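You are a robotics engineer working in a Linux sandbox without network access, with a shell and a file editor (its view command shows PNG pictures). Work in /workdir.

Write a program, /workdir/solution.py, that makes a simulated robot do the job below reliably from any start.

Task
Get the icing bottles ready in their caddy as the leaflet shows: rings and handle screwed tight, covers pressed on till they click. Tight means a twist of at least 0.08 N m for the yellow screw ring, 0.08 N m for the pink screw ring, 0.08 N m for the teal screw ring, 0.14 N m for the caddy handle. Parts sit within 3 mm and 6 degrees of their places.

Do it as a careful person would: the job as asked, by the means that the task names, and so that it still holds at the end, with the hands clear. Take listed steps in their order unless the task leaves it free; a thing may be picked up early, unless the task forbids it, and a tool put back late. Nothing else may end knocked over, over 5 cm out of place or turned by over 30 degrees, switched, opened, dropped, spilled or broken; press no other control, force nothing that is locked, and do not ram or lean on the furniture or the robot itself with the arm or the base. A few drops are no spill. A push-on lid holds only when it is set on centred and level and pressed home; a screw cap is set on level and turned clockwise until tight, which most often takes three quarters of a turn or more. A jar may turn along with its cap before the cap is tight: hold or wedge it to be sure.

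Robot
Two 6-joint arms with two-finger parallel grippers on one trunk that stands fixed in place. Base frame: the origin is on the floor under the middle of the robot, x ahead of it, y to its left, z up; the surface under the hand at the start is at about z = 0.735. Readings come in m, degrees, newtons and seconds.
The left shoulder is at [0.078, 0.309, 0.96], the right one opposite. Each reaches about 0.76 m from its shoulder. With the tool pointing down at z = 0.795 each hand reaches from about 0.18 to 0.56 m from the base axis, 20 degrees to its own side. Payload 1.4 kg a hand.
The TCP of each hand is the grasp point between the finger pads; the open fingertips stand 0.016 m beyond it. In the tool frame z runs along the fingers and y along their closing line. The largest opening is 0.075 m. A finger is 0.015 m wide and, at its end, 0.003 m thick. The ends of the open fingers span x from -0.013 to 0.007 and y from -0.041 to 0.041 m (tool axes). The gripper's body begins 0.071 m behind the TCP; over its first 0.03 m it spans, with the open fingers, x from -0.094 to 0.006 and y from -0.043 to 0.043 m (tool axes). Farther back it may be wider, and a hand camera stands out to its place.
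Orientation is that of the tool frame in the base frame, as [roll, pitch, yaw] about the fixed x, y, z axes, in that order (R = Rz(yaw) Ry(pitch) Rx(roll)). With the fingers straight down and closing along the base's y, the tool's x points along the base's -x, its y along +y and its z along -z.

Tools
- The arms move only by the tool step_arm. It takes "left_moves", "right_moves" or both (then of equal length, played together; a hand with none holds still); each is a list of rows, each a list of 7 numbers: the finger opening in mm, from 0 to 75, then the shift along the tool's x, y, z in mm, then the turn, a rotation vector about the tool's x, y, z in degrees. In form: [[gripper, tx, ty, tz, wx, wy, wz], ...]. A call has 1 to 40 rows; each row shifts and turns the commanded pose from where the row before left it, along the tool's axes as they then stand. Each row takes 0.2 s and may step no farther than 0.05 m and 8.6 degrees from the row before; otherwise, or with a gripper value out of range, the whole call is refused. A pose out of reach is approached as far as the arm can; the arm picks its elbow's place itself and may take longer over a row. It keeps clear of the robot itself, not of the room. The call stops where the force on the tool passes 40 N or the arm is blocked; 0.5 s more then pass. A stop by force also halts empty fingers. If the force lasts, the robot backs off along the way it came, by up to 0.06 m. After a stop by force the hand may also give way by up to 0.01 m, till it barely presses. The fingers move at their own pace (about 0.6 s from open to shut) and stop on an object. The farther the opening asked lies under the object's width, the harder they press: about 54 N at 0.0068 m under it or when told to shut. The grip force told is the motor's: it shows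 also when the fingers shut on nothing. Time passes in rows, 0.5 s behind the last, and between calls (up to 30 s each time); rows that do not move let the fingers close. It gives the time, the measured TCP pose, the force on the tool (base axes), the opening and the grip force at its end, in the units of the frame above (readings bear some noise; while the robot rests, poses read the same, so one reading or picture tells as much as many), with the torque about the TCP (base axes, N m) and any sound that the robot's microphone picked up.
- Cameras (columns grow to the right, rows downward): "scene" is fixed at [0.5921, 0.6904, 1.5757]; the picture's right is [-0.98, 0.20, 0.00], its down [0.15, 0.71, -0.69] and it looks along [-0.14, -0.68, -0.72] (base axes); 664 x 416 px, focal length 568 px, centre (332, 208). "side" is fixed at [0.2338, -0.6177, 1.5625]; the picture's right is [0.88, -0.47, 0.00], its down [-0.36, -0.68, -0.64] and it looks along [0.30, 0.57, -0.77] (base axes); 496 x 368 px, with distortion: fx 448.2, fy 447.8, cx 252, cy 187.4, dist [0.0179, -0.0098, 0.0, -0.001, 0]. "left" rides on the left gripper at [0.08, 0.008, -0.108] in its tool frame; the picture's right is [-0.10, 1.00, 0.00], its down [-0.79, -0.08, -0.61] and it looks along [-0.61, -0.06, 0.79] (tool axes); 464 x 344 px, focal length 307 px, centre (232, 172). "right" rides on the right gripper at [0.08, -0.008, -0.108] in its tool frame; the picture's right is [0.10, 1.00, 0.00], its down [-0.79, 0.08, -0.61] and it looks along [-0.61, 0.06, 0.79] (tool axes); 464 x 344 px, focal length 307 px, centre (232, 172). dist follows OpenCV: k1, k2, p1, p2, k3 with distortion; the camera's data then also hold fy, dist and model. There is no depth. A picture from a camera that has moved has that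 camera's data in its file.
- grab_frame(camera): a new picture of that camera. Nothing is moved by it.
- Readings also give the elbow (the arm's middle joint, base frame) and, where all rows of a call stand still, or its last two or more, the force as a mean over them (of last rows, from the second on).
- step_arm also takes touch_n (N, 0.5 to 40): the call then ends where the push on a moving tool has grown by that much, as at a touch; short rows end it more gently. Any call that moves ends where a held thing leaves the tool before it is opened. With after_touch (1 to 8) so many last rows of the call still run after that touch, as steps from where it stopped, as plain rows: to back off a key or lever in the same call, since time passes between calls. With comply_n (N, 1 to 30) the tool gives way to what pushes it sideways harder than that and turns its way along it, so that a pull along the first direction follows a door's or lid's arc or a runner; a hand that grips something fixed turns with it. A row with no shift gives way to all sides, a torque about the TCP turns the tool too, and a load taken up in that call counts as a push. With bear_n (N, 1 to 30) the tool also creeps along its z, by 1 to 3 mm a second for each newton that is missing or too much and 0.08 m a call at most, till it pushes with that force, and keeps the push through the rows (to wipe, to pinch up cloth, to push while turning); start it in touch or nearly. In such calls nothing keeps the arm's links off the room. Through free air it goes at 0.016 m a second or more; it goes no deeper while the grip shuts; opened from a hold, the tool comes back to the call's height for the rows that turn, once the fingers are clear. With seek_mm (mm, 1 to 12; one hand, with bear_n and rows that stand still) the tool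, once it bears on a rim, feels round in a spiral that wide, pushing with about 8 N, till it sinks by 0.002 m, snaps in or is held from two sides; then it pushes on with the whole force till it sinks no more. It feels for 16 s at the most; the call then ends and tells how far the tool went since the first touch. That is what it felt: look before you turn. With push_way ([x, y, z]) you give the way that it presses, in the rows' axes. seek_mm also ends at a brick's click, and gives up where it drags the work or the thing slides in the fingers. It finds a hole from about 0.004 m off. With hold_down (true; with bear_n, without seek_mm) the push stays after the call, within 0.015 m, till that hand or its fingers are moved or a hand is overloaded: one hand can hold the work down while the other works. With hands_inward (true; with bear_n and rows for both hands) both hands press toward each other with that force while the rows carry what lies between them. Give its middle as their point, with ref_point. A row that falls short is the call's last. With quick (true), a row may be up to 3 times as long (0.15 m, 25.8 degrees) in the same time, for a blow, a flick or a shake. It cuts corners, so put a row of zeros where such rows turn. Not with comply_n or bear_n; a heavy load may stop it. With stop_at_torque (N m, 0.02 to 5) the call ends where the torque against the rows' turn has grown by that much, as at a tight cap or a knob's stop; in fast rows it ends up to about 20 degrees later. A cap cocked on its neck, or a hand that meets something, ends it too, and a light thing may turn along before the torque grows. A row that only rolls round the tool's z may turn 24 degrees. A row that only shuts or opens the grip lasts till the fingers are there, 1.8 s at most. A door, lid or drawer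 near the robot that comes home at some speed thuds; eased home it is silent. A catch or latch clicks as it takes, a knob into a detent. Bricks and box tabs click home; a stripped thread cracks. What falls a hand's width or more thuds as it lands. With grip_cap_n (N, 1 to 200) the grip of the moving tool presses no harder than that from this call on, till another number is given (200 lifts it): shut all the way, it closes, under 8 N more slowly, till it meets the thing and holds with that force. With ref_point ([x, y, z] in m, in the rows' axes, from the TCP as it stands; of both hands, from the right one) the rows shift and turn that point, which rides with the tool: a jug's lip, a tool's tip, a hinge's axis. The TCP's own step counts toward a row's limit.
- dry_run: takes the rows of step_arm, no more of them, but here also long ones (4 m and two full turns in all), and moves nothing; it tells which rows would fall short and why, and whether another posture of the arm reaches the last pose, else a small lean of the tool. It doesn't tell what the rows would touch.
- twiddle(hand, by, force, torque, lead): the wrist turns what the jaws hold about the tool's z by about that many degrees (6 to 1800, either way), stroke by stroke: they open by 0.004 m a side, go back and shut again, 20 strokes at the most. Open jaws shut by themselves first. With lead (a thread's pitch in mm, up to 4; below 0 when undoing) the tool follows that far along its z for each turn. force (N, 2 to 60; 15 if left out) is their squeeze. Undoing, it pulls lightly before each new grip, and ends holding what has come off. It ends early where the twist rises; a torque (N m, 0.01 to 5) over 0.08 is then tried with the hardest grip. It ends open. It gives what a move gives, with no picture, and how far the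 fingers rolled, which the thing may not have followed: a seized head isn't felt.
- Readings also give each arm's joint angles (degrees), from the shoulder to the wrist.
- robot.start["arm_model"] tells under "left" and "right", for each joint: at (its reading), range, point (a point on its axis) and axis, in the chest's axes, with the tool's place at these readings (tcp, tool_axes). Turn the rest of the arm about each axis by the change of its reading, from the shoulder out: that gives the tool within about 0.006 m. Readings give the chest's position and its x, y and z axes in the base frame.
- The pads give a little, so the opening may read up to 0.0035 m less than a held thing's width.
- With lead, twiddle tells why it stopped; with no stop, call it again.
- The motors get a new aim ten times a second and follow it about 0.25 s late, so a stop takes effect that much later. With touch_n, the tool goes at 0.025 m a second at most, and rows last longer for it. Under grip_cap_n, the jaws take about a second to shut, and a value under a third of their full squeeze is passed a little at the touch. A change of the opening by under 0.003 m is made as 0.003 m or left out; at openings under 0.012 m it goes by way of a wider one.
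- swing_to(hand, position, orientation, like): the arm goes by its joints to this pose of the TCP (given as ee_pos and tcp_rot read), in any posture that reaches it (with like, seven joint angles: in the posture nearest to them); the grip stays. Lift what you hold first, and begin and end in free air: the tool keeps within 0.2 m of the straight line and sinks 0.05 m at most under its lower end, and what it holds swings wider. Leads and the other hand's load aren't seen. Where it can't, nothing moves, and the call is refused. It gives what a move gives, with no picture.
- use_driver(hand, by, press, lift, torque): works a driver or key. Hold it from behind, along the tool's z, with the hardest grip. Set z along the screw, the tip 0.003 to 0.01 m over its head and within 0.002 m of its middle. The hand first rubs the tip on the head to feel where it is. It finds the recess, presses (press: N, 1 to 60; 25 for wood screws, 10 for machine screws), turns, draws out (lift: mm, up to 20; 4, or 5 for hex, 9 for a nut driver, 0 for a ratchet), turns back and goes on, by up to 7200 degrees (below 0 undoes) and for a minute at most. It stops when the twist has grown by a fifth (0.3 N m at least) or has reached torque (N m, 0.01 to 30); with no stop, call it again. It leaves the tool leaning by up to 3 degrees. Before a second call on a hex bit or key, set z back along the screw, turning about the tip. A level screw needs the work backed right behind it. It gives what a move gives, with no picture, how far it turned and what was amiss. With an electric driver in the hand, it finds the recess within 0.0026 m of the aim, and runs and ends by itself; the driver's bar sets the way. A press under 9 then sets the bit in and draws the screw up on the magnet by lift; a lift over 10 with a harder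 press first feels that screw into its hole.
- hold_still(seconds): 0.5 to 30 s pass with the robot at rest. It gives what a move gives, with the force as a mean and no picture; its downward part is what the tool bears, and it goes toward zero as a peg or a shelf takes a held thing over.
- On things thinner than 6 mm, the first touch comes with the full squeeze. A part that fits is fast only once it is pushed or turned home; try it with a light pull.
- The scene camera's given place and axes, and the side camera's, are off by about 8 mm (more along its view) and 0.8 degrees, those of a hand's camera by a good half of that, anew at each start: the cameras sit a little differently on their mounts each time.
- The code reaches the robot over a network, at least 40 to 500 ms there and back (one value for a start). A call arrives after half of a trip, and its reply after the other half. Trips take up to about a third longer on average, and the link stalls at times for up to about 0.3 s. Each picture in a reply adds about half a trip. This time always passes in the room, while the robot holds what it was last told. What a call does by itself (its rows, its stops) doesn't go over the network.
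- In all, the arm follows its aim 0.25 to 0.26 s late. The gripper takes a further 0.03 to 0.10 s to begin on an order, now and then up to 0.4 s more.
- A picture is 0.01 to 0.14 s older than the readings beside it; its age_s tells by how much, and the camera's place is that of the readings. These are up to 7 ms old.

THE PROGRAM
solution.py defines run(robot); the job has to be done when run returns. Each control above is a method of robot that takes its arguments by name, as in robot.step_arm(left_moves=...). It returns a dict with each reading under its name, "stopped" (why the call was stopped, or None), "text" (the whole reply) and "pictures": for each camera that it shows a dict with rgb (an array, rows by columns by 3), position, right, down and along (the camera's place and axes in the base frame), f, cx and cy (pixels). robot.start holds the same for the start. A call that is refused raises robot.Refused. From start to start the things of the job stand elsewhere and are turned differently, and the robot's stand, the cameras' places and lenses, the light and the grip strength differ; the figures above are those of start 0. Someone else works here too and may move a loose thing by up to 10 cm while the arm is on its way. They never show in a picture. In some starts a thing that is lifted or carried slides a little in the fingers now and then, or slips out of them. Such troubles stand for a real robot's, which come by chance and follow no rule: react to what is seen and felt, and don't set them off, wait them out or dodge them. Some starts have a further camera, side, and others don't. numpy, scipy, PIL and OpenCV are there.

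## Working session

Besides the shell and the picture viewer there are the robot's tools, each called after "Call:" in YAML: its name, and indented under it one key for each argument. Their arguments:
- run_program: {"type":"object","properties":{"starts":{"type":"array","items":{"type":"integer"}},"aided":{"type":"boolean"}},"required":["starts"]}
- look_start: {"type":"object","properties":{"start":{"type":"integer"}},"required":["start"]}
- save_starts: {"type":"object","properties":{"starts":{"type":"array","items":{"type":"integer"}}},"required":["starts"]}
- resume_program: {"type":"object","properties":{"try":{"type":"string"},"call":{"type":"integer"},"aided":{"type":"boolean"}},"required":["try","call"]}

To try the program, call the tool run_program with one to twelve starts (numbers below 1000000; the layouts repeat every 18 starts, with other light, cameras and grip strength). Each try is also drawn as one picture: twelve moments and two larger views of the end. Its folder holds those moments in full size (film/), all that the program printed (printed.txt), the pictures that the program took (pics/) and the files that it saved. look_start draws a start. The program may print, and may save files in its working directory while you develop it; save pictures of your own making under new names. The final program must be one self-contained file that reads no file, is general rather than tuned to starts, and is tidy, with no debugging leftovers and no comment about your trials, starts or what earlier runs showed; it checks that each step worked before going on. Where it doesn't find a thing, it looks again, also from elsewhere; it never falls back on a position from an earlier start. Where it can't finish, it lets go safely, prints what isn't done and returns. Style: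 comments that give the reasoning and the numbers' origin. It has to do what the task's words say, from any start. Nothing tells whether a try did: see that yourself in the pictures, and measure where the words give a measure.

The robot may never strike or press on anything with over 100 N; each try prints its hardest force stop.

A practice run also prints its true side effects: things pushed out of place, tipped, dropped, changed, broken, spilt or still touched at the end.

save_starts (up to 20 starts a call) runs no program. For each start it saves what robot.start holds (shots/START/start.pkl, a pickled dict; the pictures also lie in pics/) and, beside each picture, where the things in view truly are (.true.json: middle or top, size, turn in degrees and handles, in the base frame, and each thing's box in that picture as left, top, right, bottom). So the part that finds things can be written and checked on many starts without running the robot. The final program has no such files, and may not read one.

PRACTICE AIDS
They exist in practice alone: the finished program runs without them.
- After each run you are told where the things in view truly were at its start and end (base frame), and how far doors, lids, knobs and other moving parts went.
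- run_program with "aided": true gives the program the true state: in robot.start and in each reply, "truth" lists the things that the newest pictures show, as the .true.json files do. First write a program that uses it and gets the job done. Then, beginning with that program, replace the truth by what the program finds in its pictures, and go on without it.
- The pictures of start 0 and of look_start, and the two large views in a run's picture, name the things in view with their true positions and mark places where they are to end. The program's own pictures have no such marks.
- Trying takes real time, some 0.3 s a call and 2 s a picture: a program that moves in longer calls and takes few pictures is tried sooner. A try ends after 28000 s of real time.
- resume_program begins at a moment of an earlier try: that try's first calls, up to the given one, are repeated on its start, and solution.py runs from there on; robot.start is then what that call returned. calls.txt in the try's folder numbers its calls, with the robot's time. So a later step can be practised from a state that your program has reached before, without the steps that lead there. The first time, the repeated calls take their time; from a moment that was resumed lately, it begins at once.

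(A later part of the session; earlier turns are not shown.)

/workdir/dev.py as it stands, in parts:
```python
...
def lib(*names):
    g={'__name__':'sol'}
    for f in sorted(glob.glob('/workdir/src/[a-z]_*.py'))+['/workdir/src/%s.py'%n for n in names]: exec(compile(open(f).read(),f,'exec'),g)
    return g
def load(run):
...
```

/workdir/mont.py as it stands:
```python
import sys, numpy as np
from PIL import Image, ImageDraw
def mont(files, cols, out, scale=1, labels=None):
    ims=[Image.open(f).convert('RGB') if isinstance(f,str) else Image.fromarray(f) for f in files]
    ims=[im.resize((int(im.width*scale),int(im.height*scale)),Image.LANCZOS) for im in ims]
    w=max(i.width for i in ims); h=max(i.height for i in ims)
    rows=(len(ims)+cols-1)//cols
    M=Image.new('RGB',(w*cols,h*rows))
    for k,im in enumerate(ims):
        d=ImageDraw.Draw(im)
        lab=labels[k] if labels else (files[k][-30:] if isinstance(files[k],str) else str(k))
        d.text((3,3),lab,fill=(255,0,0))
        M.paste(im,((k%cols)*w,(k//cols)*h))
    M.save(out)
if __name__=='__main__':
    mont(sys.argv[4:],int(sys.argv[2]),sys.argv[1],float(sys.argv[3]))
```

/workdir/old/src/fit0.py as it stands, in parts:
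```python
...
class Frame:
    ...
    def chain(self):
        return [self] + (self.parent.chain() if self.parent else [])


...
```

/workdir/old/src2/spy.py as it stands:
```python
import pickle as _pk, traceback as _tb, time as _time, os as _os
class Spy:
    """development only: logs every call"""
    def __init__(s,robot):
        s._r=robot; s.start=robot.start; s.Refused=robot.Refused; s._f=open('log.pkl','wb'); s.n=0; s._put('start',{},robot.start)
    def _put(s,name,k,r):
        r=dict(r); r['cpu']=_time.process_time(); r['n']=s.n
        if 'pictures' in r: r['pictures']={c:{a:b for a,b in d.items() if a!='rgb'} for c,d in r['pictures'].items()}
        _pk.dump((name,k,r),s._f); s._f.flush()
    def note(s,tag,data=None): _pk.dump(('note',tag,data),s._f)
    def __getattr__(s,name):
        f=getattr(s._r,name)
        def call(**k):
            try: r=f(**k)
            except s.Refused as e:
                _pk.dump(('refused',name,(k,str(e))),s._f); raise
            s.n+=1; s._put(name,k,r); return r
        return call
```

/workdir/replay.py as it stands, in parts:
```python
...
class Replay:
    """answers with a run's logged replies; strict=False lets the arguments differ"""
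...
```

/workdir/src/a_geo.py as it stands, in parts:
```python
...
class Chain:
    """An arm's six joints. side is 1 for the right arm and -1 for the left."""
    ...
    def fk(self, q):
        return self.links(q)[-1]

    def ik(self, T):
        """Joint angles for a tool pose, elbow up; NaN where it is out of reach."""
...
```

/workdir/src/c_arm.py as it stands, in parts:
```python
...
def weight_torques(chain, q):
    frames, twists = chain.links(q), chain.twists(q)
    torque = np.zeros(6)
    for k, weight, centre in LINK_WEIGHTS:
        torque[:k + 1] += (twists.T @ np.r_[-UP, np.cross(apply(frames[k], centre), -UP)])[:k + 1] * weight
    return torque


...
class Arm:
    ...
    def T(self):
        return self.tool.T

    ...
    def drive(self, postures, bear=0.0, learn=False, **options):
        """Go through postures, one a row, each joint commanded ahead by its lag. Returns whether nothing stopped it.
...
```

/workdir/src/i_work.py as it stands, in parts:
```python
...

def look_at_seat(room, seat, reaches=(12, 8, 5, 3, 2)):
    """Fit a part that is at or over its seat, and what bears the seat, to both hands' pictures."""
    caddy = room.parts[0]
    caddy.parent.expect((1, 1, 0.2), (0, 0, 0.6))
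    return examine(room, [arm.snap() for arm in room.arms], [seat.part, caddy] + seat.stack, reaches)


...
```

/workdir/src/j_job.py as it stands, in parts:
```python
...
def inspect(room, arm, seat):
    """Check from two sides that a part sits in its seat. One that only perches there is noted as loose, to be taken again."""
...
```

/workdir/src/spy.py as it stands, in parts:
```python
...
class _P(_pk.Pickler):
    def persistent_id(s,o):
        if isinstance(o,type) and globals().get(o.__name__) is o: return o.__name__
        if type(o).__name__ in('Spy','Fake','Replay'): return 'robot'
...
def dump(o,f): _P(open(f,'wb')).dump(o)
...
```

View /workdir/tmp/a.png

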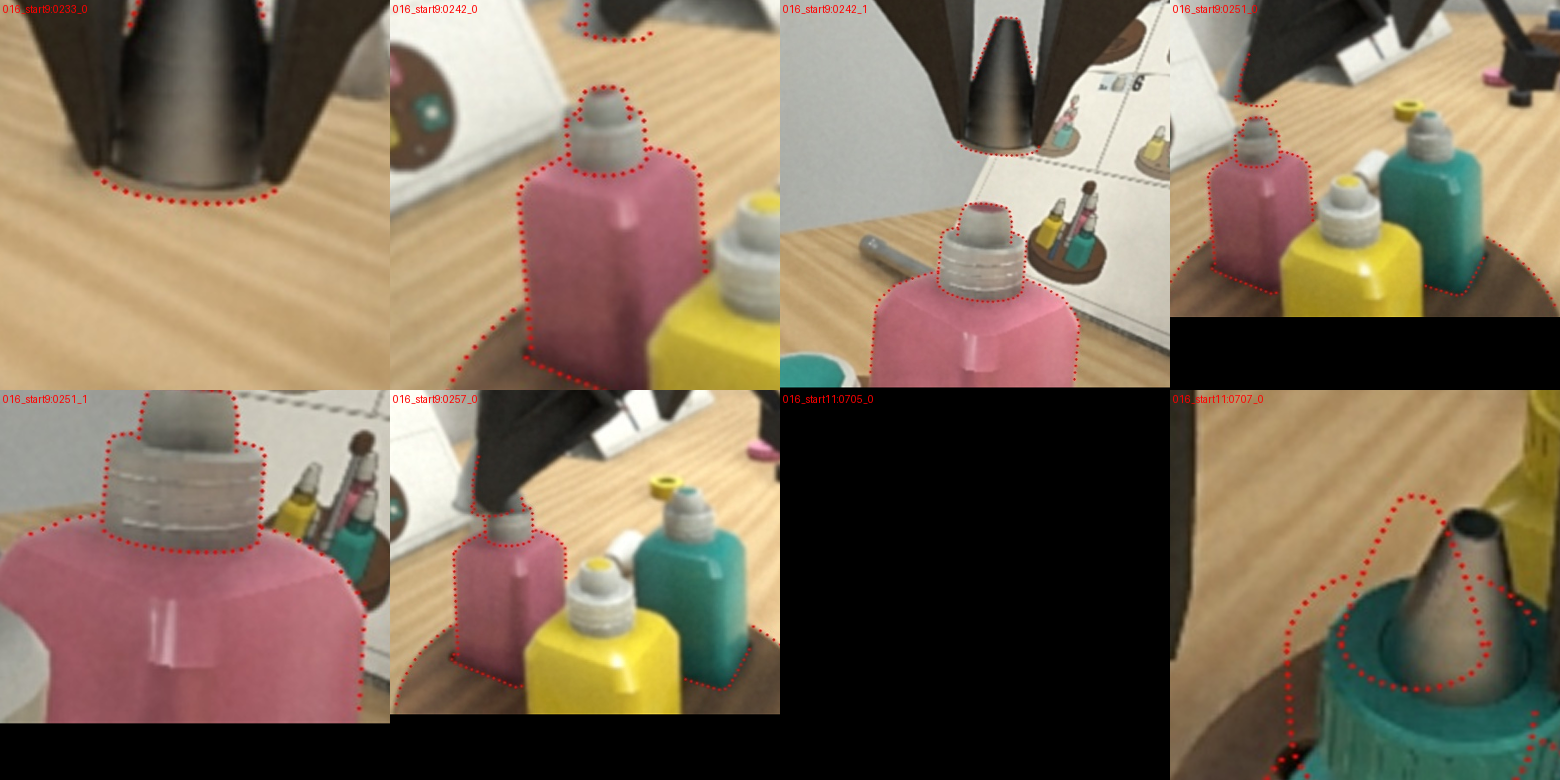

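```bash
cd /workdir && cat replay.py; python3 mont.py tmp/m.jpg 2 0.85 runs/016_start11/fits/0705_0.jpg runs/016_start11/fits/0707_0.jpg;  awk '/^== step 8/{p=1} p' runs/016_start11/say.txt | cut -c1-200 | sed -n 32,42p; python3 - <<'E'
from dev import *
L=load('016_start11')
for n,k,r in L:
    if n not in('note','refused') and r.get('n') in range(703,709):
        print(n,r['n'],r.get('right_ee_pos'),r.get('right_tcp_rot'),r.get('right_width'),r.get('right_contact_force'),[(t['name'],t['centre'],t['tilt']) for t in r.get('truth') or [] if 'teal' in t['name'] or 'caddy'==t['name'][-5:]])
E
```

```text
from fake import *
class Replay:
    """answers with a run's logged replies; strict=False lets the arguments differ"""
    class Refused(Exception): pass
    class End(BaseException): pass
    def __init__(s,run,skip=0):
        s.run=run; s.L=[x for x in load(run) if x[0]!='note']; s.start=s.last=with_rgb(run,s.L[0][2]); s.i=skip; s.truth=s.start.get('truth'); s.off=None
    @property
    def n(s): return s.i
    def note(s,*a): pass
    def __getattr__(s,name):
        if name.startswith('_'): raise AttributeError(name)
        def call(**k):
            s.i+=1
            if s.i>=len(s.L): raise s.End('log ends')
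            n,a,r=s.L[s.i]
            if n=='refused': raise s.Refused(r[1])
            if n!=name or set(a)!=set(k): raise s.End(f'call {s.i}: {name} {list(k)} but logged {n} {list(a)}')
            if 'time_s' in r: s.last=r
            if name=='grab_frame' and r.get('truth'): s.truth=r['truth']
            return with_rgb(s.run,r)
        return call
  regrip right lean 15 angle 150 cost 1.5
   fit@726 rin 0.44(113) bot 0.60(80) noz 0.52(39) fix [0.1 0.1 0.2] | err [-0.5  1.3 -1.1] y6 t0 foot 100
   fit@728 rin 0.06(119) bot 0.11(85) noz 0.09(45) fix [0.4 0.8 0.2] | err [-6.6 -1.2 -2.4] y6 t4 foot 100
TROUBLE the teal ring is not where it was [None, None] [-6.6 -1.2 -2.4] y6 t4 foot 100
  regrip right lean 15 angle 150 cost 1.5
   fit@733 rin 0.42(114) bot 0.56(79) noz 0.49(39) fix [-0.0  0.2  0.2] | err [-0.2  0.9 -1.1] y5 t0 foot 100
   fit@735 rin 0.09(119) bot 0.15(87) noz 0.08(45) fix [-0.1  1.2 -0.3] | err [-6.0 -1.0 -2.6] y6 t3 foot 100
  at [2.6 2.5 5.8] [-0.9 -0.9  0.2]
   turn 200 trail 1.5 M 0.05 twist 0.14 [1.4 1.3 1.7] [-1.0  1.0 -1.3] y-142 t0 foot 99 .3] y87 t0 foot 8 
   turn 350 trail 1.1 M 0.05 twist 0.11 [0.2 1.0 1.8] [-2.0  1.0 -2.1] y68 t1 foot 99 .3] y86 t1 foot 8 
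   turn 500 trail 1.1 M 0.06 twist 0.11 [-0.9  1.1  1.3] [-1.0  1.0 -1.9] y-81 t0 foot 98 .3] y86 t0 foot 8 
step_arm 703 [0.4494, -0.0201, 0.8968] [177.2, 15.8, -76.2] 0.0456 [2.9, 2.1, 1.0] [('bottle caddy', [0.483, 0.033, 0.756], 0), ('teal icing bottle', [0.456, -0.011, 0.794], 0), ('teal screw ring', [0.456, -0.011, 0.843], 0)]
hold_still 704 [0.4494, -0.0202, 0.8969] [177.2, 15.8, -76.2] 0.0456 [2.7, 2.3, 0.9] [('bottle caddy', [0.483, 0.033, 0.756], 0), ('teal icing bottle', [0.456, -0.011, 0.794], 0), ('teal screw ring', [0.456, -0.011, 0.843], 0)]
grab_frame 705 None None None None [('bottle caddy', [0.483, 0.033, 0.756], 0), ('teal icing bottle', [0.456, -0.011, 0.794], 0), ('teal screw ring', [0.456, -0.011, 0.843], 0)]
step_arm 706 [0.4501, -0.0236, 0.8688] [177.1, 15.9, -76.0] 0.0455 [-0.3, -0.5, 6.6] [('bottle caddy', [0.483, 0.033, 0.756], 0), ('teal icing bottle', [0.459, -0.011, 0.795], 4), ('teal screw ring', [0.462, -0.011, 0.844], 4)]
grab_frame 707 None None None None [('bottle caddy', [0.483, 0.033, 0.756], 0), ('teal icing bottle', [0.459, -0.011, 0.795], 4), ('teal screw ring', [0.462, -0.011, 0.844], 4)]
step_arm 708 [0.4476, -0.027, 0.9253] [177.4, 15.9, -75.5] 0.0456 [1.9, 1.9, -0.3] [('bottle caddy', [0.483, 0.033, 0.756], 0), ('teal icing bottle', [0.456, -0.011, 0.794], 0), ('teal screw ring', [0.456, -0.011, 0.843], 0)]
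```

View /workdir/tmp/m.jpg

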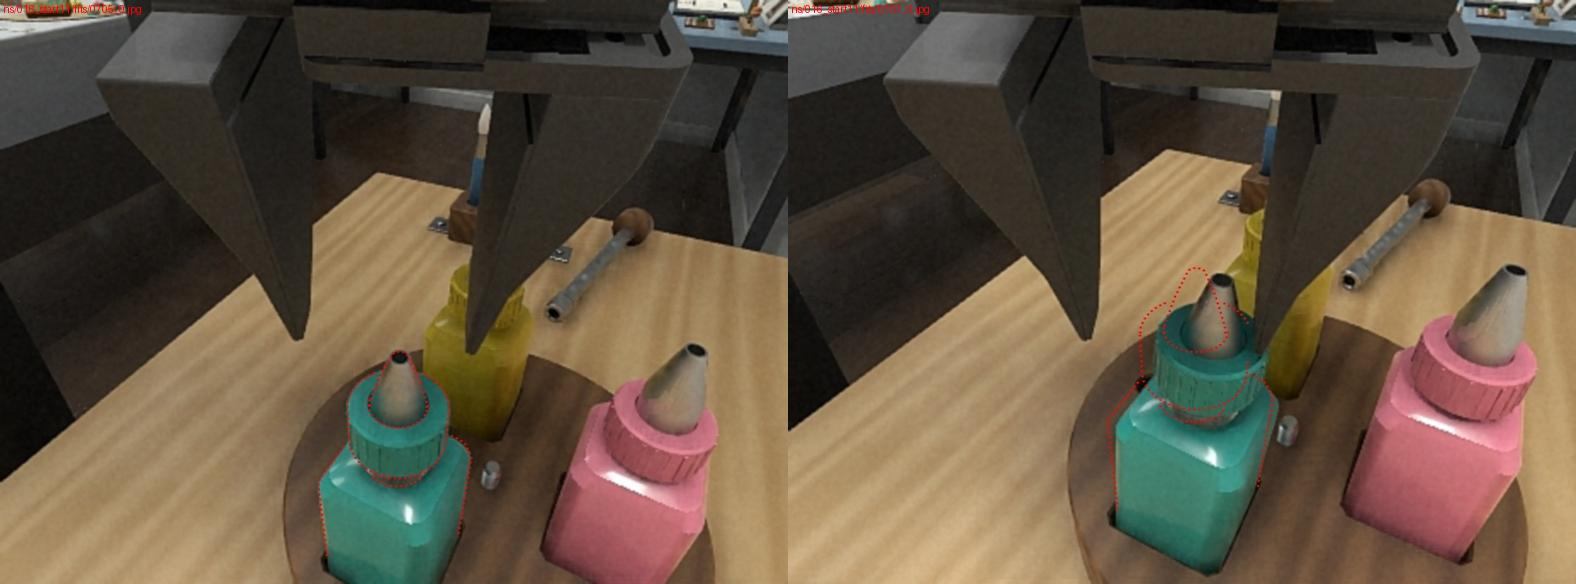

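```bash
cd /workdir && mkdir -p data && cat > h1.py <<'E'
# replays a run with its own source version, dumping every examine() situation and the landing errors
import sys,os,glob,pickle
from replay import *
run,src=sys.argv[1],sys.argv[2]
G={'__name__':'sol'}
for f in sorted(glob.glob(f'/workdir/{src}/[a-z]_*.py'))+[f'/workdir/{src}/spy.py']: exec(compile(open(f).read(),f,'exec'),G)
D=f'/workdir/data/{run}'; os.makedirs(D,exist_ok=True); os.chdir(D)
f=glob.glob(f'/workdir/runs/{run}/ck00_*')[0]; n=int(f.split('_')[-1][:-4])
robot=Replay(run,n); robot.seen={}; room=G['undump'](f,robot); robot.last=robot.L[n][2]
G['say_fit']=lambda *a:None; G['say']=lambda *a:None
import inspect
ex=G['examine']; last=[None]; moves=[]
def examine(room,pictures,parts,reaches=(12,8,5,3,2)):
    who=[x.function for x in inspect.stack()[1:4]]
    if last[0]!=robot.n:
        keep=room.finger_pairs; room.finger_pairs=None; ft=room.free_table; room.free_table=None
        G['dump']((room,pictures,parts,reaches,who,robot.truth),'%04d_%s_%s.pkl'%(robot.n,parts[0].kind,who[1] if who[0]=='look_at_seat' else who[0])); room.finger_pairs=keep; room.free_table=ft
    last[0]=robot.n
    return ex(room,pictures,parts,reaches)
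G['examine']=examine
Arm=G['Arm']; drive=Arm.drive
def drive2(s,postures,bear=0.0,learn=False,**o):
    q0=s.q.copy(); lag=s.more_lag.copy(); load=s.load.kind if s.load else None; r=drive(s,postures,bear,learn,**o)
    moves.append(dict(n=robot.n,hand=s.hand,who=[x.function for x in inspect.stack()[1:4]],q0=q0,goal=np.array(postures[-1]),path=np.array(postures),q=s.q.copy(),read=s.read.copy(),lag=lag,load=load,bear=np.max(bear),cmd=s.plain.ik(s.command),stopped=s.stopped,sure=s.sure,
        miss=(s.chain.fk(s.q)-s.chain.fk(np.array(postures[-1])))[:3,3],R=s.T[:3,:3]))
    return r
Arm.drive=drive2
seats=room.seats
try:
    while seats:
        G['persist'](room,seats[0]); seats.pop(0)
except (G['Trouble'],Replay.End) as e: print(run,'end',robot.n,len(robot.L),repr(e)[:80])
pickle.dump(moves,open('moves.pk','wb'))
E
df -h /workdir | tail -1; time (ls runs | grep ^016 | xargs -P2 -I{} python3 h1.py {} old/src_016); du -sh data
```

```text
/dev/vda        252G  5.7G   76G   8% /
016_start1 end 779 783 Trouble('no clear way for the right arm')
016_start0 end 913 916 Trouble('no way was found to take the cover to its place')
016_start10 end 928 932 Lost('the handle is not where it was')
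016_start12 end 843 848 Trouble('the left arm was stopped on its way: None')
016_start11 end 1692 1697 Trouble('the handle did not go in')
016_start3 end 1386 1389 Trouble('the brush was not found again')
016_start4 end 1108 1112 Lost('the handle is not where it was')
016_start5 end 844 848 Trouble('no way was found to take the handle to its place')
016_start6 end 1172 1175 Trouble('no way was found to take the brush to its place')
016_start7 end 808 813 Trouble('no way was found to take the handle to its place')
016_start8 end 973 977 Lost('the handle is not where it was')
016_start9 end 1017 1021 Trouble('the cover did not click')
1.4G	data
real	7m28.879s
user	13m0.586s
sys	0m52.819s
```

```bash
cd /workdir && cat > h2.py <<'E'
import pickle,glob,collections,numpy as np
np.set_printoptions(precision=2,suppress=True,linewidth=200)
M=[]
for f in sorted(glob.glob('data/016_*/moves.pk')):
    for m in pickle.load(open(f,'rb')): m['run']=f.split('/')[1][4:]; M.append(m)
g=collections.defaultdict(list)
for m in M:
    if not m['stopped']: g[tuple(m['who'][:2])].append(m)
for k,v in sorted(g.items(),key=lambda kv:-len(kv[1])):
    e=np.array([m['miss'] for m in v])*1e3; xy=np.hypot(*e[:,:2].T); j=np.degrees([m['q']-m['goal'] for m in v])
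    print('%-34s n %4d xy p50 %.1f p90 %.1f p99 %.1f max %.1f | z mean %.1f sd %.1f | joints sd'%(k,len(v),*np.percentile(xy,[50,90,99,100]),e[:,2].mean(),e[:,2].std()),j.std(0))
for m in M:
    if m['run']=='start11' and 698<=m['n']<=708: print(m['n'],m['who'][:2],m['miss']*1e3,np.degrees(m['goal']-m['q0']),np.degrees(m['q']-m['goal']),np.degrees(m['goal']),m['sure'])
E
python3 h2.py
```

```text
('follow', 'travel')               n 1341 xy p50 1.4 p90 3.7 p99 10.9 max 32.9 | z mean -0.9 sd 3.8 | joints sd [0.14 0.46 0.73 0.68 0.22 0.26]
('go', 'stroke')                   n  715 xy p50 1.0 p90 1.9 p99 3.7 max 6.8 | z mean -0.8 sd 0.7 | joints sd [0.09 0.23 0.46 0.43 0.29 0.77]
('stroke', 'screw')                n  510 xy p50 0.2 p90 0.6 p99 1.0 max 1.6 | z mean 0.2 sd 0.5 | joints sd [0.01 0.04 0.14 0.11 0.03 0.02]
('go', 'screw')                    n  472 xy p50 0.9 p90 2.0 p99 3.3 max 5.6 | z mean 0.1 sd 1.5 | joints sd [0.07 0.22 0.38 0.3  0.11 0.15]
('line_up', 'enter')               n  437 xy p50 0.6 p90 1.5 p99 2.4 max 3.4 | z mean -0.0 sd 0.9 | joints sd [0.03 0.03 0.13 0.28 0.13 0.08]
('go', 'enter')                    n  423 xy p50 1.2 p90 3.2 p99 5.1 max 8.8 | z mean 3.0 sd 3.7 | joints sd [0.1  0.4  0.45 0.56 0.4  0.21]
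('follow', 'make_way')             n  330 xy p50 1.1 p90 2.5 p99 5.8 max 20.2 | z mean -0.3 sd 2.0 | joints sd [0.16 0.32 0.45 0.47 0.26 0.28]
('go', 'hover')                    n  297 xy p50 1.3 p90 3.0 p99 6.0 max 8.8 | z mean -0.3 sd 2.4 | joints sd [0.12 0.27 0.52 0.5  0.28 0.21]
('line_up', 'reach_for')           n  289 xy p50 0.7 p90 2.0 p99 5.2 max 6.3 | z mean 0.0 sd 1.4 | joints sd [0.06 0.05 0.25 0.27 0.13 0.11]
('go', 'reach_for')                n  233 xy p50 2.1 p90 4.5 p99 8.8 max 10.8 | z mean -0.1 sd 3.1 | joints sd [0.15 0.31 0.45 0.39 0.22 0.22]
('drop', 'reach_for')              n  226 xy p50 0.6 p90 1.8 p99 3.9 max 6.7 | z mean 0.5 sd 2.1 | joints sd [0.05 0.25 0.22 0.11 0.02 0.02]
('rise', 'withdraw')               n  218 xy p50 1.1 p90 3.0 p99 5.2 max 6.6 | z mean -1.5 sd 4.1 | joints sd [0.1  0.46 0.73 0.5  0.13 0.19]
('press', 'enter')                 n  212 xy p50 0.2 p90 0.5 p99 0.7 max 1.5 | z mean 0.0 sd 0.4 | joints sd [0.01 0.05 0.17 0.18 0.08 0.02]
('follow', 'watch')                n  202 xy p50 1.6 p90 3.0 p99 5.6 max 7.4 | z mean -0.1 sd 1.6 | joints sd [0.12 0.24 0.35 0.36 0.27 0.32]
('rise', 'pick_up')                n  177 xy p50 1.2 p90 2.8 p99 4.8 max 5.8 | z mean -1.6 sd 2.3 | joints sd [0.08 0.3  0.41 0.35 0.04 0.14]
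('drop', 'enter')                  n  125 xy p50 0.4 p90 1.6 p99 2.1 max 2.1 | z mean 3.4 sd 1.9 | joints sd [0.01 0.25 0.15 0.14 0.04 0.01]
('rise', 'insert')                 n   78 xy p50 0.8 p90 2.0 p99 3.6 max 5.4 | z mean -0.0 sd 2.6 | joints sd [0.04 0.27 0.34 0.41 0.07 0.04]
('press', 'press_home')            n   44 xy p50 0.5 p90 1.0 p99 2.6 max 3.1 | z mean -0.7 sd 0.5 | joints sd [0.02 0.09 0.31 0.42 0.17 0.07]
('stroke', 'mount')                n   41 xy p50 0.2 p90 0.5 p99 0.6 max 0.7 | z mean 0.2 sd 0.3 | joints sd [0.   0.09 0.23 0.17 0.02 0.02]
('go', 'put_down')                 n   20 xy p50 2.9 p90 5.1 p99 5.8 max 5.9 | z mean 5.5 sd 1.4 | joints sd [0.19 0.39 0.22 0.61 0.22 0.3 ]
('go', 'press_home')               n   15 xy p50 0.6 p90 1.8 p99 2.8 max 2.9 | z mean 0.2 sd 0.7 | joints sd [0.03 0.12 0.24 0.35 0.12 0.08]
698 ['stroke', 'mount'] [-0. -0. -0.] [0. 0. 0. 0. 0. 0.] [ 0. -0.  0.  0.  0.  0.] [ 38.24  31.77  97.91  17.14 100.95  21.85] True
700 ['rise', 'withdraw'] [-0.05 -1.55 -3.85] [-0.07 -3.81 -6.04  9.84 -0.04 -0.06] [-0.19 -0.11  1.15 -1.27 -0.31 -0.57] [ 38.17  27.96  92.14  26.93 100.91  21.79] True
701 ['follow', 'travel'] [-1.77 -1.1  -4.64] [-0.03 -1.07 -2.84  3.9  -0.02 -0.02] [ 0.03 -0.22  1.41 -1.2  -0.03 -0.04] [ 37.95  26.78  90.45  29.56 100.59  21.19] True
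702 ['follow', 'travel'] [-0.47 -0.66 -2.23] [ -2.83  29.27 -55.75  56.93 -26.19 -89.74] [ 0.06 -0.98  2.35 -1.47  0.25 -0.23] [ 35.15  55.83  36.1   85.29  74.37 -68.59] True
703 ['follow', 'travel'] [-3.31 -2.23 -5.93] [-0.04 -0.65  5.29 -4.55 -0.25  0.26] [ 0.04 -0.37  2.03 -0.75  0.04 -0.24] [ 35.17  54.2   43.75  79.27  74.37 -68.56] True
706 ['go', 'reach_for'] [-3.19 -5.81  4.37] [-0.2   0.02  7.36 -8.14 -0.52 -0.27] [-0.22 -0.7   0.28  1.43  0.36 -0.24] [ 35.01  53.83  53.14  70.38  73.9  -69.07] True
708 ['follow', 'travel'] [ 1.    0.04 -3.05] [ -0.07   0.44 -14.43  14.02  -0.    -0.08] [-0.05 -0.48  1.61 -1.32  0.   -0.49] [ 34.72  53.57  38.99  85.83  74.25 -69.39] True
```

```bash
cd /workdir && cat > h3.py <<'E'
from dev import *
import collections
G=lib('spy'); globals().update({k:v for k,v in G.items() if not k.startswith('__') and k not in('load','runs')})
np.set_printoptions(precision=2,suppress=True,linewidth=200,floatmode='fixed')
M=[]
for f in sorted(glob.glob('data/016_*/moves.pk')):
    for m in pickle.load(open(f,'rb')):
        m['run']=f.split('/')[1][9:]+m['hand'][0]
        if m['stopped'] or m['who'][1] not in('travel','make_way','watch','hover','reach_for','withdraw','screw') or m['who'][0] not in('follow','go','rise') or not m['sure']: continue
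        ch=Chain(1 if m['hand']=='right' else -1); m['tq']=weight_torques(ch,m['read'])
        p=np.vstack([m['q0'],m['path']]); d=np.diff(p,axis=0)
        way=np.zeros(6); run=np.zeros(6)
        for j in range(6):
            k=np.nonzero(np.abs(d[:,j])>1e-6)[0]
            if len(k):
                way[j]=np.sign(d[k[-1],j]); i=k[-1]
                while i>=0 and d[i,j]*way[j]>=0: run[j]+=abs(d[i,j]); i-=1
        m['way']=way; m['len']=np.degrees(run); m['res']=np.degrees(m['q']-m['goal']-((way<0)*m['lag'][0]+(way>0)*m['lag'][1])); M.append(m)
pickle.dump(M,open('tmp/M.pk','wb'))
for j,name in enumerate('turret shoulder elbow pitch swing roll'.split()):
    V=[m for m in M if m['len'][j]>1 and m['load'] not in('bottle','handle')]
    w=np.array([m['way'][j] for m in V]); r=np.array([m['res'][j] for m in V]); t=np.array([m['tq'][j] for m in V]); R=np.array([m['run'] for m in V])
    print(name,len(V),'sd %.2f'%r.std(),'tq',np.percentile(t,[2,50,98]))
    e=np.percentile(t,np.linspace(0,100,7))
    if j:
        for s in(1,-1): print('   way',s,' '.join('%.1f:%.2f±%.2f'%(t[k].mean(),r[k].mean(),r[k].std()) for a,b in zip(e,e[1:]) for k in [(w==s)&(t>=a)&(t<=b)] if k.any()))
    print('   lag ',' '.join('%5.2f'%((r[(R==x)&(w<0)].mean()-r[(R==x)&(w>0)].mean())/2) for x in sorted(set(R))))
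    print('   mid ',' '.join('%5.2f'%((r[(R==x)&(w<0)].mean()+r[(R==x)&(w>0)].mean())/2) for x in sorted(set(R))))
print(sorted(set(R)))
E
python3 h3.py
```

```text
turret 1267 sd 0.18 tq [0.00 0.00 0.00]
   lag   0.22  0.15  0.08  0.10  0.09  0.04  0.01  0.03  0.03  0.03  0.14  0.03  0.04  0.10  0.15  0.12  0.01  0.15  0.04  0.15  0.17  0.05  0.21  0.13
   mid  -0.25  0.05 -0.01  0.00  0.00 -0.06 -0.02 -0.01 -0.03  0.01 -0.11 -0.01 -0.01  0.00 -0.00  0.01 -0.00 -0.00  0.02 -0.02  0.02  0.01  0.01  0.00
shoulder 2156 sd 0.37 tq [ 4.23 10.03 13.14]
   way 1 5.3:-0.13±0.21 7.4:-0.12±0.20 9.2:-0.06±0.33 10.7:-0.09±0.25 11.7:-0.10±0.36 12.5:0.00±0.59
   way -1 4.9:0.08±0.24 7.3:0.13±0.25 9.2:0.13±0.30 10.7:0.05±0.33 11.6:0.01±0.41 12.5:0.07±0.62
   lag  -0.03  0.02 -0.02  0.17 -0.03  0.27 -0.00  0.03 -0.01  0.04  0.09  0.13  0.16  0.16  0.02  0.04  0.07 -0.04  0.06  0.05  0.09  0.19  0.05  0.19
   mid   0.05  0.07 -0.07 -0.02 -0.02  0.00 -0.10  0.01 -0.03 -0.07  0.33 -0.02 -0.07  0.01 -0.04 -0.04 -0.08  0.04 -0.03 -0.02 -0.00 -0.02  0.03  0.03
elbow 2438 sd 0.65 tq [3.45 4.98 5.86]
   way 1 4.1:0.11±0.32 4.7:0.11±0.39 4.9:0.30±0.56 5.1:0.13±0.47 5.4:0.04±0.51 5.7:0.01±0.56
   way -1 4.2:0.02±0.37 4.8:-0.06±0.61 4.9:-0.06±0.70 5.1:-0.12±0.75 5.3:-0.05±0.94 5.7:0.19±0.91
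   lag  -0.42 -0.10 -0.21 -0.16 -0.05  0.32 -0.02  0.00 -0.06  0.02 -0.07 -0.12 -0.01  0.07 -0.12  0.04  0.01 -0.11 -0.11 -0.04 -0.28 -0.01 -0.05 -0.08
   mid  -0.61 -0.09  0.14  0.08 -0.03  1.04  0.02  0.07  0.03  0.09 -0.15  0.07  0.06  0.03 -0.03  0.02  0.17 -0.10 -0.01  0.09  0.05  0.00  0.07 -0.03
pitch 2628 sd 0.62 tq [-0.39  0.23  1.25]
   way 1 -0.1:-0.12±0.40 0.0:-0.28±0.30 0.1:-0.16±0.68 0.4:-0.14±0.91 0.7:-0.21±1.00 1.1:-0.04±0.50
   way -1 -0.2:0.21±0.50 0.0:0.22±0.41 0.1:0.12±0.41 0.4:0.14±0.40 0.7:0.22±0.39 1.1:0.39±0.42
   lag  -0.24  0.03  0.30  0.08  0.16  0.62 -0.03  0.39  0.32  0.11  0.35  0.10 -0.00  0.34 -0.03  0.29  0.28  0.03  0.03  0.09  0.28  0.20  0.30  0.35
   mid   0.61  0.04 -0.05  0.05  0.04 -0.55 -0.00  0.01  0.01  0.04  0.36 -0.04  0.08  0.12  0.05  0.09 -0.05  0.10 -0.03 -0.04 -0.28  0.00  0.01  0.19
swing 1348 sd 0.30 tq [-0.26 -0.00  0.36]
   way 1 -0.2:-0.23±0.20 -0.1:-0.16±0.25 -0.0:-0.07±0.26 0.0:-0.22±0.13 0.1:-0.16±0.23 0.3:-0.24±0.15
   way -1 -0.3:0.46±0.83 -0.1:0.34±0.33 -0.0:0.25±0.24 0.0:0.04±0.20 0.1:0.17±0.24 0.3:0.29±0.19
   lag   0.01  0.27  0.17  0.22  0.35  0.13  0.28  0.21  0.18 -0.01  0.40  0.16  0.07  0.39  0.19  0.16  0.17  0.15  0.26 -0.00  0.12  0.08  0.16  0.25
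   mid  -0.01 -0.02  0.01 -0.02  0.04  0.02  0.04 -0.01  0.06 -0.09  0.12 -0.04 -0.03  0.08  0.04 -0.01  0.02  0.02  0.03 -0.06  0.01  0.03  0.01 -0.00
roll 1433 sd 0.35 tq [-0.00  0.00  0.00]
   way 1 -0.0:-0.28±0.24 -0.0:-0.29±0.21 -0.0:-0.24±0.18 0.0:-0.29±0.30 0.0:-0.32±0.22 0.0:-0.25±0.22
   way -1 -0.0:0.07±0.38 -0.0:0.30±0.26 -0.0:0.21±0.21 0.0:0.27±0.30 0.0:0.28±0.22 0.0:0.24±0.19
   lag   0.31  0.19  0.34  0.35  0.35  0.25  0.22  0.29  0.26  0.35  0.31  0.28  0.14  0.22  0.10  0.31  0.32  0.13  0.04  0.19  0.12  0.33  0.23  0.02
   mid   0.14  0.01 -0.07  0.07 -0.03 -0.59 -0.09  0.06 -0.10  0.05  0.16  0.05 -0.06  0.06 -0.11 -0.02 -0.06 -0.05  0.01  0.05 -0.07  0.00 -0.12  0.04
[np.str_('0l'), np.str_('0r'), np.str_('10l'), np.str_('10r'), np.str_('11l'), np.str_('11r'), np.str_('12l'), np.str_('12r'), np.str_('1l'), np.str_('1r'), np.str_('3l'), np.str_('3r'), np.str_('4l'), np.str_('4r'), np.str_('5l'), np.str_('5r'), np.str_('6l'), np.str_('6r'), np.str_('7l'), np.str_('7r'), np.str_('8l'), np.str_('8r'), np.str_('9l'), np.str_('9r')]
```

```bash
cd /workdir && cat > h4.py <<'E'
from dev import *
np.set_printoptions(precision=2,suppress=True,linewidth=200,floatmode='fixed')
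M=pickle.load(open('tmp/M.pk','rb'))
V=[m for m in M if m['len'][2]>1 and m['load'] not in('bottle','handle') and m['run'] not in('0l','12r')]
e=np.degrees([m['goal'][2] for m in V]); r=np.array([m['res'] for m in V]); w=np.array([m['way'][2] for m in V]); L=np.array([m['len'][2] for m in V])
for a,b in zip((10,25,32,40,50,60,75,90,110),(25,32,40,50,60,75,90,110,180)):
    print(a,b,*['way%d n%d %s sd %s'%(s,k.sum(),r[k,1:4].mean(0),r[k,1:4].std(0)) for s in(1,-1) for k in[(e>=a)&(e<b)&(w==s)] if k.any()])
for x in('0l','12r','11r'):
    print(x,' '.join('%d:%.1f'%(m['n'],m['res'][2]) for m in [m for m in M if m['run']==x and m['len'][2]>1][::2]))
E
python3 h4.py; grep -n "stopped" runs/016_start12/say.txt | head -3 | cut -c1-200; python3 - <<'E'
from dev import *
for run in ('016_start12','016_start0','016_start11'):
  for n,k,r in load(run):
    if n=='step_arm' and (r['stopped'] or 'reach' in r['text'] or 'short' in r['text']): print(run,r['n'],list(k),r['text'][:330].replace('\n',' | '))
E
```

```text
10 25 way-1 n1 [ 0.36 -1.27  0.27] sd [0.00 0.00 0.00]
25 32 way1 n15 [-0.12  0.31  0.08] sd [0.75 1.48 0.64] way-1 n83 [ 0.11 -0.20 -0.65] sd [0.97 1.70 1.72]
32 40 way1 n40 [0.04 0.40 0.06] sd [0.51 0.84 0.55] way-1 n67 [ 0.04 -0.16 -0.09] sd [0.50 1.07 0.81]
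40 50 way1 n88 [0.07 0.38 0.04] sd [0.31 0.78 0.50] way-1 n140 [-0.07 -0.11 -0.21] sd [0.38 0.67 0.68]
50 60 way1 n82 [-0.00  0.22  0.25] sd [0.32 0.51 0.43] way-1 n246 [-0.14  0.12 -0.20] sd [0.29 0.67 0.45]
60 75 way1 n131 [-0.04  0.13  0.15] sd [0.27 0.43 0.36] way-1 n241 [-0.04  0.11 -0.14] sd [0.31 0.48 0.41]
75 90 way1 n154 [0.01 0.15 0.20] sd [0.28 0.39 0.48] way-1 n151 [ 0.04  0.03 -0.12] sd [0.33 0.34 0.33]
90 110 way1 n304 [0.05 0.04 0.10] sd [0.26 0.25 0.36] way-1 n172 [ 0.03  0.11 -0.28] sd [0.28 0.38 0.31]
110 180 way1 n205 [-0.03  0.05  0.34] sd [0.24 0.24 0.33] way-1 n83 [ 0.04  0.15 -0.26] sd [0.26 0.24 0.31]
0l 127:0.9 132:-0.4 145:0.1 153:1.5 162:0.2 181:0.2 196:0.5 198:0.1 208:0.5 210:0.1 225:0.2 229:-0.1 232:0.2 249:0.1 253:-0.3 257:0.7 265:-0.3 270:0.1 273:-0.1 277:0.3 285:-0.2 291:-0.2 319:0.2 325:-0.1 393:-0.3 418:-1.4 422:-0.0 430:-0.8 435:-0.8 462:-0.4 468:-0.6 487:-2.6 491:-1.1 504:-1.5 514:-1.6 524:-2.5 534:-2.5 544:-2.6 554:-3.6 568:-2.1 579:-0.3 596:-0.7 617:-1.2 628:-0.8 638:-1.1 648:-1.0 658:-1.0 668:-0.9 681:-1.0 701:-0.8 707:-0.4 726:-2.9 739:-1.4 749:-1.2 759:-2.2 769:-2.3 779:-2.4 792:-1.7 804:-0.4 853:0.1 877:-0.1 883:0.1 889:-0.1
12r 126:-0.4 130:-0.1 141:-1.0 147:-0.3 157:1.5 159:-0.1 173:0.3 177:0.3 225:0.1 245:-0.1 256:0.3 259:0.6 279:-0.0 283:1.0 287:0.1 295:0.1 315:0.5 319:0.0 322:0.1 326:-0.0 330:0.2 335:0.4 344:-0.2 350:0.3 365:0.1 367:0.4 378:0.1 385:-0.0 397:0.3 471:0.2 475:0.2 487:-0.1 493:-0.0 505:0.0 507:0.0 577:0.7 583:-0.1 593:0.4 595:0.0 611:0.7 613:-0.1 681:0.3 685:-0.3 697:-0.1 700:-0.2 713:-0.8 719:0.1 732:0.3 734:0.5 744:-0.1 749:-0.0 752:0.4 762:0.2 765:0.0 781:0.5 787:0.0 798:0.3 800:-0.3 805:-0.1 811:0.0 817:-0.2 823:-0.1 829:-0.4 835:-0.3 841:-0.1
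11r 122:-0.1 147:2.3 153:-0.2 234:0.0 287:-0.1 290:-0.1 300:1.5 309:1.1 328:3.0 330:0.4 342:1.0 344:1.2 368:2.3 372:1.8 376:0.2 385:0.7 395:0.9 410:0.9 412:0.2 424:5.3 431:1.6 447:6.6 552:0.3 572:0.1 662:0.7 678:3.5 680:0.8 700:1.7 702:2.4 706:0.3 709:2.0 713:-0.1 716:2.1 720:-0.0 724:1.9 729:1.7 734:0.1 748:1.3 758:1.7 768:1.9 778:1.2 788:1.8 802:1.5 809:-0.5 819:0.5 825:0.5 838:0.0 843:0.1 846:-0.2 859:2.9 869:2.7 882:2.6 889:0.2 893:0.8 905:0.3 908:0.5 918:1.1 920:0.9 937:0.5 952:-0.2 1049:-0.3
333:TROUBLE the left arm was stopped on its way: None [None, None] [-0.1 -1.2  0.4] y151 t3 foot 152
335:TROUBLE the left arm was stopped on its way: None [None, None] [-0.6 -0.5  0.4] y151 t3 foot 151
337:TROUBLE the left arm was stopped on its way: None [None, None] [-0.4 -1.1  0.6] y151 t3 foot 152
016_start12 801 ['left_moves'] time_s: 1997.1 | left_ee_pos: [0.2323, 0.2198, 0.9614] | left_tcp_rot: [179.3, 37.1, 142.2] | left_contact_force: [1.5, -0.5, 4.6] | left_wrist_torque: [0.34, 0.48, -0.09] | left_width: 0.0751 | left_grip_force: 0.1 | left_joint angles: [19.3, -44.9, 0.0, 141.0, 48.1, 79.6, -14.9] | left_elbow: [-0.0969, 0.3551, 1.1469] | left hand out of reach, 
016_start12 807 ['left_moves'] time_s: 2006.9 | left_ee_pos: [0.2321, 0.2157, 0.9631] | left_tcp_rot: [178.4, 38.4, 140.1] | left_contact_force: [1.5, 1.1, 4.6] | left_wrist_torque: [0.24, 0.46, -0.22] | left_width: 0.0751 | left_grip_force: 0.0 | left_joint angles: [20.6, -46.1, 0.0, 141.5, 47.3, 79.7, -15.2] | left_elbow: [-0.0991, 0.36, 1.1431] | left hand out of reach, app
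016_start12 813 ['left_moves'] time_s: 2016.7 | left_ee_pos: [0.2324, 0.2092, 0.9622] | left_tcp_rot: [176.2, 40.9, 135.3] | left_contact_force: [2.3, 1.3, 2.5] | left_wrist_torque: [0.25, 0.3, -0.14] | left_width: 0.0751 | left_grip_force: 0.1 | left_joint angles: [22.3, -48.2, 0.0, 143.4, 44.9, 79.2, -17.0] | left_elbow: [-0.1029, 0.367, 1.1361] | left hand out of reach, app
016_start12 819 ['left_moves'] time_s: 2026.6 | left_ee_pos: [0.2312, 0.2066, 0.9636] | left_tcp_rot: [175.7, 41.5, 134.1] | left_contact_force: [1.7, 0.8, 3.4] | left_wrist_torque: [0.2, 0.35, -0.21] | left_width: 0.0751 | left_grip_force: 0.3 | left_joint angles: [23.1, -48.8, 0.0, 143.6, 44.7, 79.2, -17.2] | left_elbow: [-0.104, 0.37, 1.134] | left hand out of reach, approa
016_start12 825 ['left_moves'] time_s: 2036.3 | left_ee_pos: [0.2302, 0.2038, 0.9649] | left_tcp_rot: [175.3, 42.1, 132.8] | left_contact_force: [2.4, 1.5, 3.7] | left_wrist_torque: [0.26, 0.31, -0.17] | left_width: 0.0751 | left_grip_force: 0.0 | left_joint angles: [24.0, -49.4, 0.0, 143.8, 44.4, 79.1, -17.3] | left_elbow: [-0.1047, 0.3728, 1.1317] | left hand out of reach, a
016_start12 831 ['left_moves'] time_s: 2046.0 | left_ee_pos: [0.2292, 0.2016, 0.9667] | left_tcp_rot: [174.9, 42.9, 131.6] | left_contact_force: [3.0, 1.9, 4.0] | left_wrist_torque: [0.26, 0.35, -0.22] | left_width: 0.0751 | left_grip_force: 0.2 | left_joint angles: [24.7, -50.2, 0.0, 143.9, 44.2, 79.0, -17.4] | left_elbow: [-0.106, 0.3761, 1.1289] | left hand out of reach, ap
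016_start12 837 ['left_moves'] time_s: 2055.7 | left_ee_pos: [0.229, 0.1989, 0.9683] | left_tcp_rot: [173.5, 43.4, 130.1] | left_contact_force: [2.2, 0.8, 0.6] | left_wrist_torque: [0.05, 0.09, -0.23] | left_width: 0.0751 | left_grip_force: 0.0 | left_joint angles: [26.5, -50.7, 0.0, 144.1, 43.8, 80.4, -17.0] | left_elbow: [-0.105, 0.3821, 1.127] | left hand out of reach, appr
016_start12 843 ['left_moves'] time_s: 2065.5 | left_ee_pos: [0.2281, 0.1961, 0.9688] | left_tcp_rot: [172.7, 43.6, 128.8] | left_contact_force: [2.5, 0.9, 1.5] | left_wrist_torque: [0.0, 0.07, -0.27] | left_width: 0.0751 | left_grip_force: 0.0 | left_joint angles: [28.0, -51.0, 0.0, 144.2, 43.5, 81.2, -16.8] | left_elbow: [-0.1039, 0.3869, 1.126] | left hand out of reach, app
016_start0 241 ['left_moves'] time_s: 433.6 | left_ee_pos: [0.4567, 0.1927, 0.9488] | left_tcp_rot: [-178.0, 17.1, -161.2] | left_contact_force: [0.2, -0.6, 0.8] | left_wrist_torque: [-0.01, 0.01, 0.01] | left_width: 0.0 | left_grip_force: 39.8 | left_joint angles: [15.0, 24.7, 0.0, 80.9, 59.0, 97.8, 32.5] | left_elbow: [0.186, 0.2661, 1.2] | right_ee_pos: [0.2732, -0.4208, 1
016_start0 361 ['right_moves', 'grip_cap_n'] time_s: 660.7 | left_ee_pos: [0.4676, 0.1647, 0.933] | left_tcp_rot: [176.4, 47.5, 118.6] | left_contact_force: [-0.2, -0.2, 0.4] | left_mean force: [-0.31, 0.17, 0.21] | left_wrist_torque: [0.0, 0.04, 0.02] | left_width: 0.0748 | left_grip_force: 0.1 | left_joint angles: [9.4, 12.2, 0.0, 110.3, 20.7, 57.3, -39.2] | left_elbow: [0.1349, 0.288, 1.
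016_start0 855 ['right_moves'] time_s: 1897.6 | left_ee_pos: [0.2693, 0.42, 1.024] | left_tcp_rot: [-179.9, 0.7, -150.6] | left_contact_force: [-0.6, -1.6, -1.5] | left_wrist_torque: [0.0, -0.02, 0.03] | left_width: 0.0751 | left_grip_force: 0.0 | left_joint angles: [-29.8, 3.0, 0.0, 91.4, 85.0, 89.9, -0.5] | left_elbow: [0.0891, 0.3169, 1.224] | right_ee_pos: [0.3583, -0.2447
016_start11 134 ['left_moves'] time_s: 296.5 | left_ee_pos: [0.3368, 0.1291, 0.8841] | left_tcp_rot: [176.5, -6.5, 132.2] | left_contact_force: [0.1, 0.6, -0.7] | left_wrist_torque: [0.03, 0.0, -0.02] | left_width: 0.0 | left_grip_force: 43.9 | left_joint angles: [35.8, 29.3, 0.0, 91.2, 65.2, 94.8, -12.0] | left_elbow: [0.181, 0.2129, 1.19] | right_ee_pos: [0.271, -0.4218, 1.0
```

```bash
cd /workdir && python3 - <<'E'
from dev import *
for run,ns in (('016_start12',(801,807)),('016_start0',(241,361,855))):
  for n,k,r in load(run):
    if n=='step_arm' and r['n'] in ns:
        print(run,r['n'],len(list(k.values())[0]),[l for l in r['text'].split('\n') if 'reach' in l or 'stopp' in l or 'heard' in l])
E
awk '/^== step 11/{p=1} p' runs/016_start12/say.txt | cut -c1-170 | head -14; awk '/^== step 10/{p=1} p' runs/016_start0/say.txt | cut -c1-220 | head -14; sed -i "s/if not m\['stopped'\]: g/if not m['stopped'] and m['run']+m['hand'][0] not in('start0l','start11r'): g/" h2.py; python3 h2.py | head -12
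```

```text
016_start12 801 19 ["left hand out of reach, approached as far as the arm can: row 12 (row 12: the arm would meet the robot's body; short by 0.009 m and 3.0 degrees)"]
016_start12 807 9 ["left hand out of reach, approached as far as the arm can: row 2 (row 2: the arm would meet the robot's body; short by 0.015 m and 6.0 degrees)"]
016_start0 241 10 ['stopped in row 6 (left hand): the held thing left the tool; the commanded pose is now the measured one']
016_start0 361 3 ['stopped in row 2 (right hand): the held thing left the tool; the commanded pose is now the measured one']
016_start0 855 32 ['heard: thud, thud', 'stopped in row 4 (right hand): the held thing left the tool; the commanded pose is now the measured one']
== step 11 cover t 1951 call 785
pick cover right lean 33 cost 3.4 rest None
   fit@789 cov 0.35(90) fix [ 0.0 -0.1  0.3] | err [-1.2  0.6 -0.7] y176 t97 foot -2
   fit@791 cov 0.33(106) fix [-0.3 -0.1  0.6] | err [-1.2  0.1 -0.7] y176 t97 foot -2
  at [-0.3 -0.4 -0.6] [-1.9 -1.3  2.4]
  grip width 23.5 of 24.3 force 46.9
   fit@796 cov 0.52(91) fix [-0.3 -0.1  0.6] | err [-1.5  1.4 -0.7] y175 t97 foot 48
  in hand [ 0.9  0.0 -0.5 -0.0 -2.0  0.1] width 23.5 0.49
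  watch d 0.27 angle 117 elev 16 free 19 cost 4.6 1
TROUBLE the left arm was stopped on its way: None [None, None] [-0.1 -1.2  0.4] y151 t3 foot 152
  watch d 0.27 angle 117 elev 16 free 20 cost 4.3 1
TROUBLE the left arm was stopped on its way: None [None, None] [-0.6 -0.5  0.4] y151 t3 foot 151
  watch d 0.27 angle 117 elev 16 free 19 cost 4.3 1
TROUBLE the left arm was stopped on its way: None [None, None] [-0.4 -1.1  0.6] y151 t3 foot 152
== step 10 cover t 1864 call 840
pick cover right lean 33 cost 3.2 rest None
   fit@845 cov 0.41(91) fix [0.1 0.1 0.4] | err [ 0.2 -2.0 -0.5] y32 t97 foot -2
   fit@847 cov 0.26(107) fix [-0.0  0.1  0.4] | err [-0.0 -1.8 -0.5] y32 t97 foot -2
  at [ 0.4 -0.6  0.1] [ 0.2 -0.2  2.0]
  grip width 23.5 of 24.3 force 53.7
   fit@852 cov 0.47(91) fix [-0.0  0.1  0.4] | err [-0.1 -1.4 -0.5] y33 t97 foot 48
  in hand [-0.5  0.0 -1.2  0.0 -4.3  0.0] width 23.5 0.44
TROUBLE the right arm was stopped on its way: stopped in row 4 (right hand): the held thing left the tool; the commanded pose is now the measured one [None, 'stopped in row 4 (right hand): the held thing left the tool; t
  find cover [('0.15', 0, array([ 375.8, -421.1,  745.1])), ('0.13', 0, array([ 393.9, -428.4,  745.2])), ('0.01', 0, array([ 234.9, -304.5,  745.2]))] [  26.1 -137.2   -0.8] y19 t97 foot -2
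  find cover [('0.14', 0, array([ 389.7, -412.5,  745.2])), ('0.11', 0, array([ 748.0, -400.1,  745.2])), ('0.01', 0, array([ 231.1, -309.8,  745.2]))] [  26.1 -137.2   -0.8] y19 t97 foot -2
  find cover [('0.27', 1, array([365.0, 300.2, 750.5])), ('0.17', 0, array([481.7, 296.9, 745.2])), ('0.14', 0, array([461.8, 297.0, 745.2]))] [  26.1 -137.2   -0.8] y19 t97 foot -2
TROUBLE the cover was not found again [None, None] [  26.1 -137.2   -0.8] y19 t97 foot -2
TROUBLE no way was found to take the cover to its place [None, None] [  26.1 -137.2   -0.8] y19 t97 foot -2
('follow', 'travel')               n 1224 xy p50 1.4 p90 3.3 p99 11.9 max 32.9 | z mean -0.7 sd 3.8 | joints sd [0.13 0.45 0.64 0.66 0.22 0.22]
('go', 'stroke')                   n  644 xy p50 1.0 p90 1.9 p99 3.9 max 6.8 | z mean -0.8 sd 0.6 | joints sd [0.08 0.21 0.41 0.41 0.28 0.74]
('stroke', 'screw')                n  459 xy p50 0.2 p90 0.6 p99 1.0 max 1.6 | z mean 0.2 sd 0.5 | joints sd [0.01 0.03 0.14 0.09 0.03 0.01]
('go', 'screw')                    n  425 xy p50 0.9 p90 2.0 p99 3.4 max 5.6 | z mean 0.0 sd 1.2 | joints sd [0.07 0.22 0.36 0.28 0.11 0.16]
('line_up', 'enter')               n  421 xy p50 0.6 p90 1.5 p99 2.2 max 2.4 | z mean 0.0 sd 0.9 | joints sd [0.03 0.03 0.12 0.29 0.13 0.08]
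('go', 'enter')                    n  393 xy p50 1.2 p90 3.2 p99 5.2 max 8.8 | z mean 3.1 sd 3.6 | joints sd [0.1  0.39 0.41 0.53 0.4  0.21]
('follow', 'make_way')             n  297 xy p50 1.1 p90 2.3 p99 5.7 max 20.2 | z mean -0.2 sd 1.9 | joints sd [0.16 0.27 0.34 0.43 0.26 0.26]
('go', 'hover')                    n  273 xy p50 1.2 p90 2.6 p99 5.8 max 8.8 | z mean -0.1 sd 2.1 | joints sd [0.12 0.26 0.38 0.43 0.22 0.19]
('line_up', 'reach_for')           n  263 xy p50 0.7 p90 1.9 p99 4.9 max 6.3 | z mean 0.1 sd 1.4 | joints sd [0.03 0.04 0.24 0.26 0.13 0.05]
('go', 'reach_for')                n  209 xy p50 2.0 p90 4.1 p99 8.3 max 10.8 | z mean -0.1 sd 2.9 | joints sd [0.13 0.29 0.38 0.34 0.19 0.17]
('drop', 'reach_for')              n  207 xy p50 0.6 p90 1.7 p99 4.0 max 6.7 | z mean 0.5 sd 2.1 | joints sd [0.04 0.26 0.21 0.09 0.02 0.01]
('rise', 'withdraw')               n  200 xy p50 1.1 p90 2.7 p99 5.2 max 6.6 | z mean -1.4 sd 4.2 | joints sd [0.09 0.42 0.58 0.44 0.13 0.17]
```

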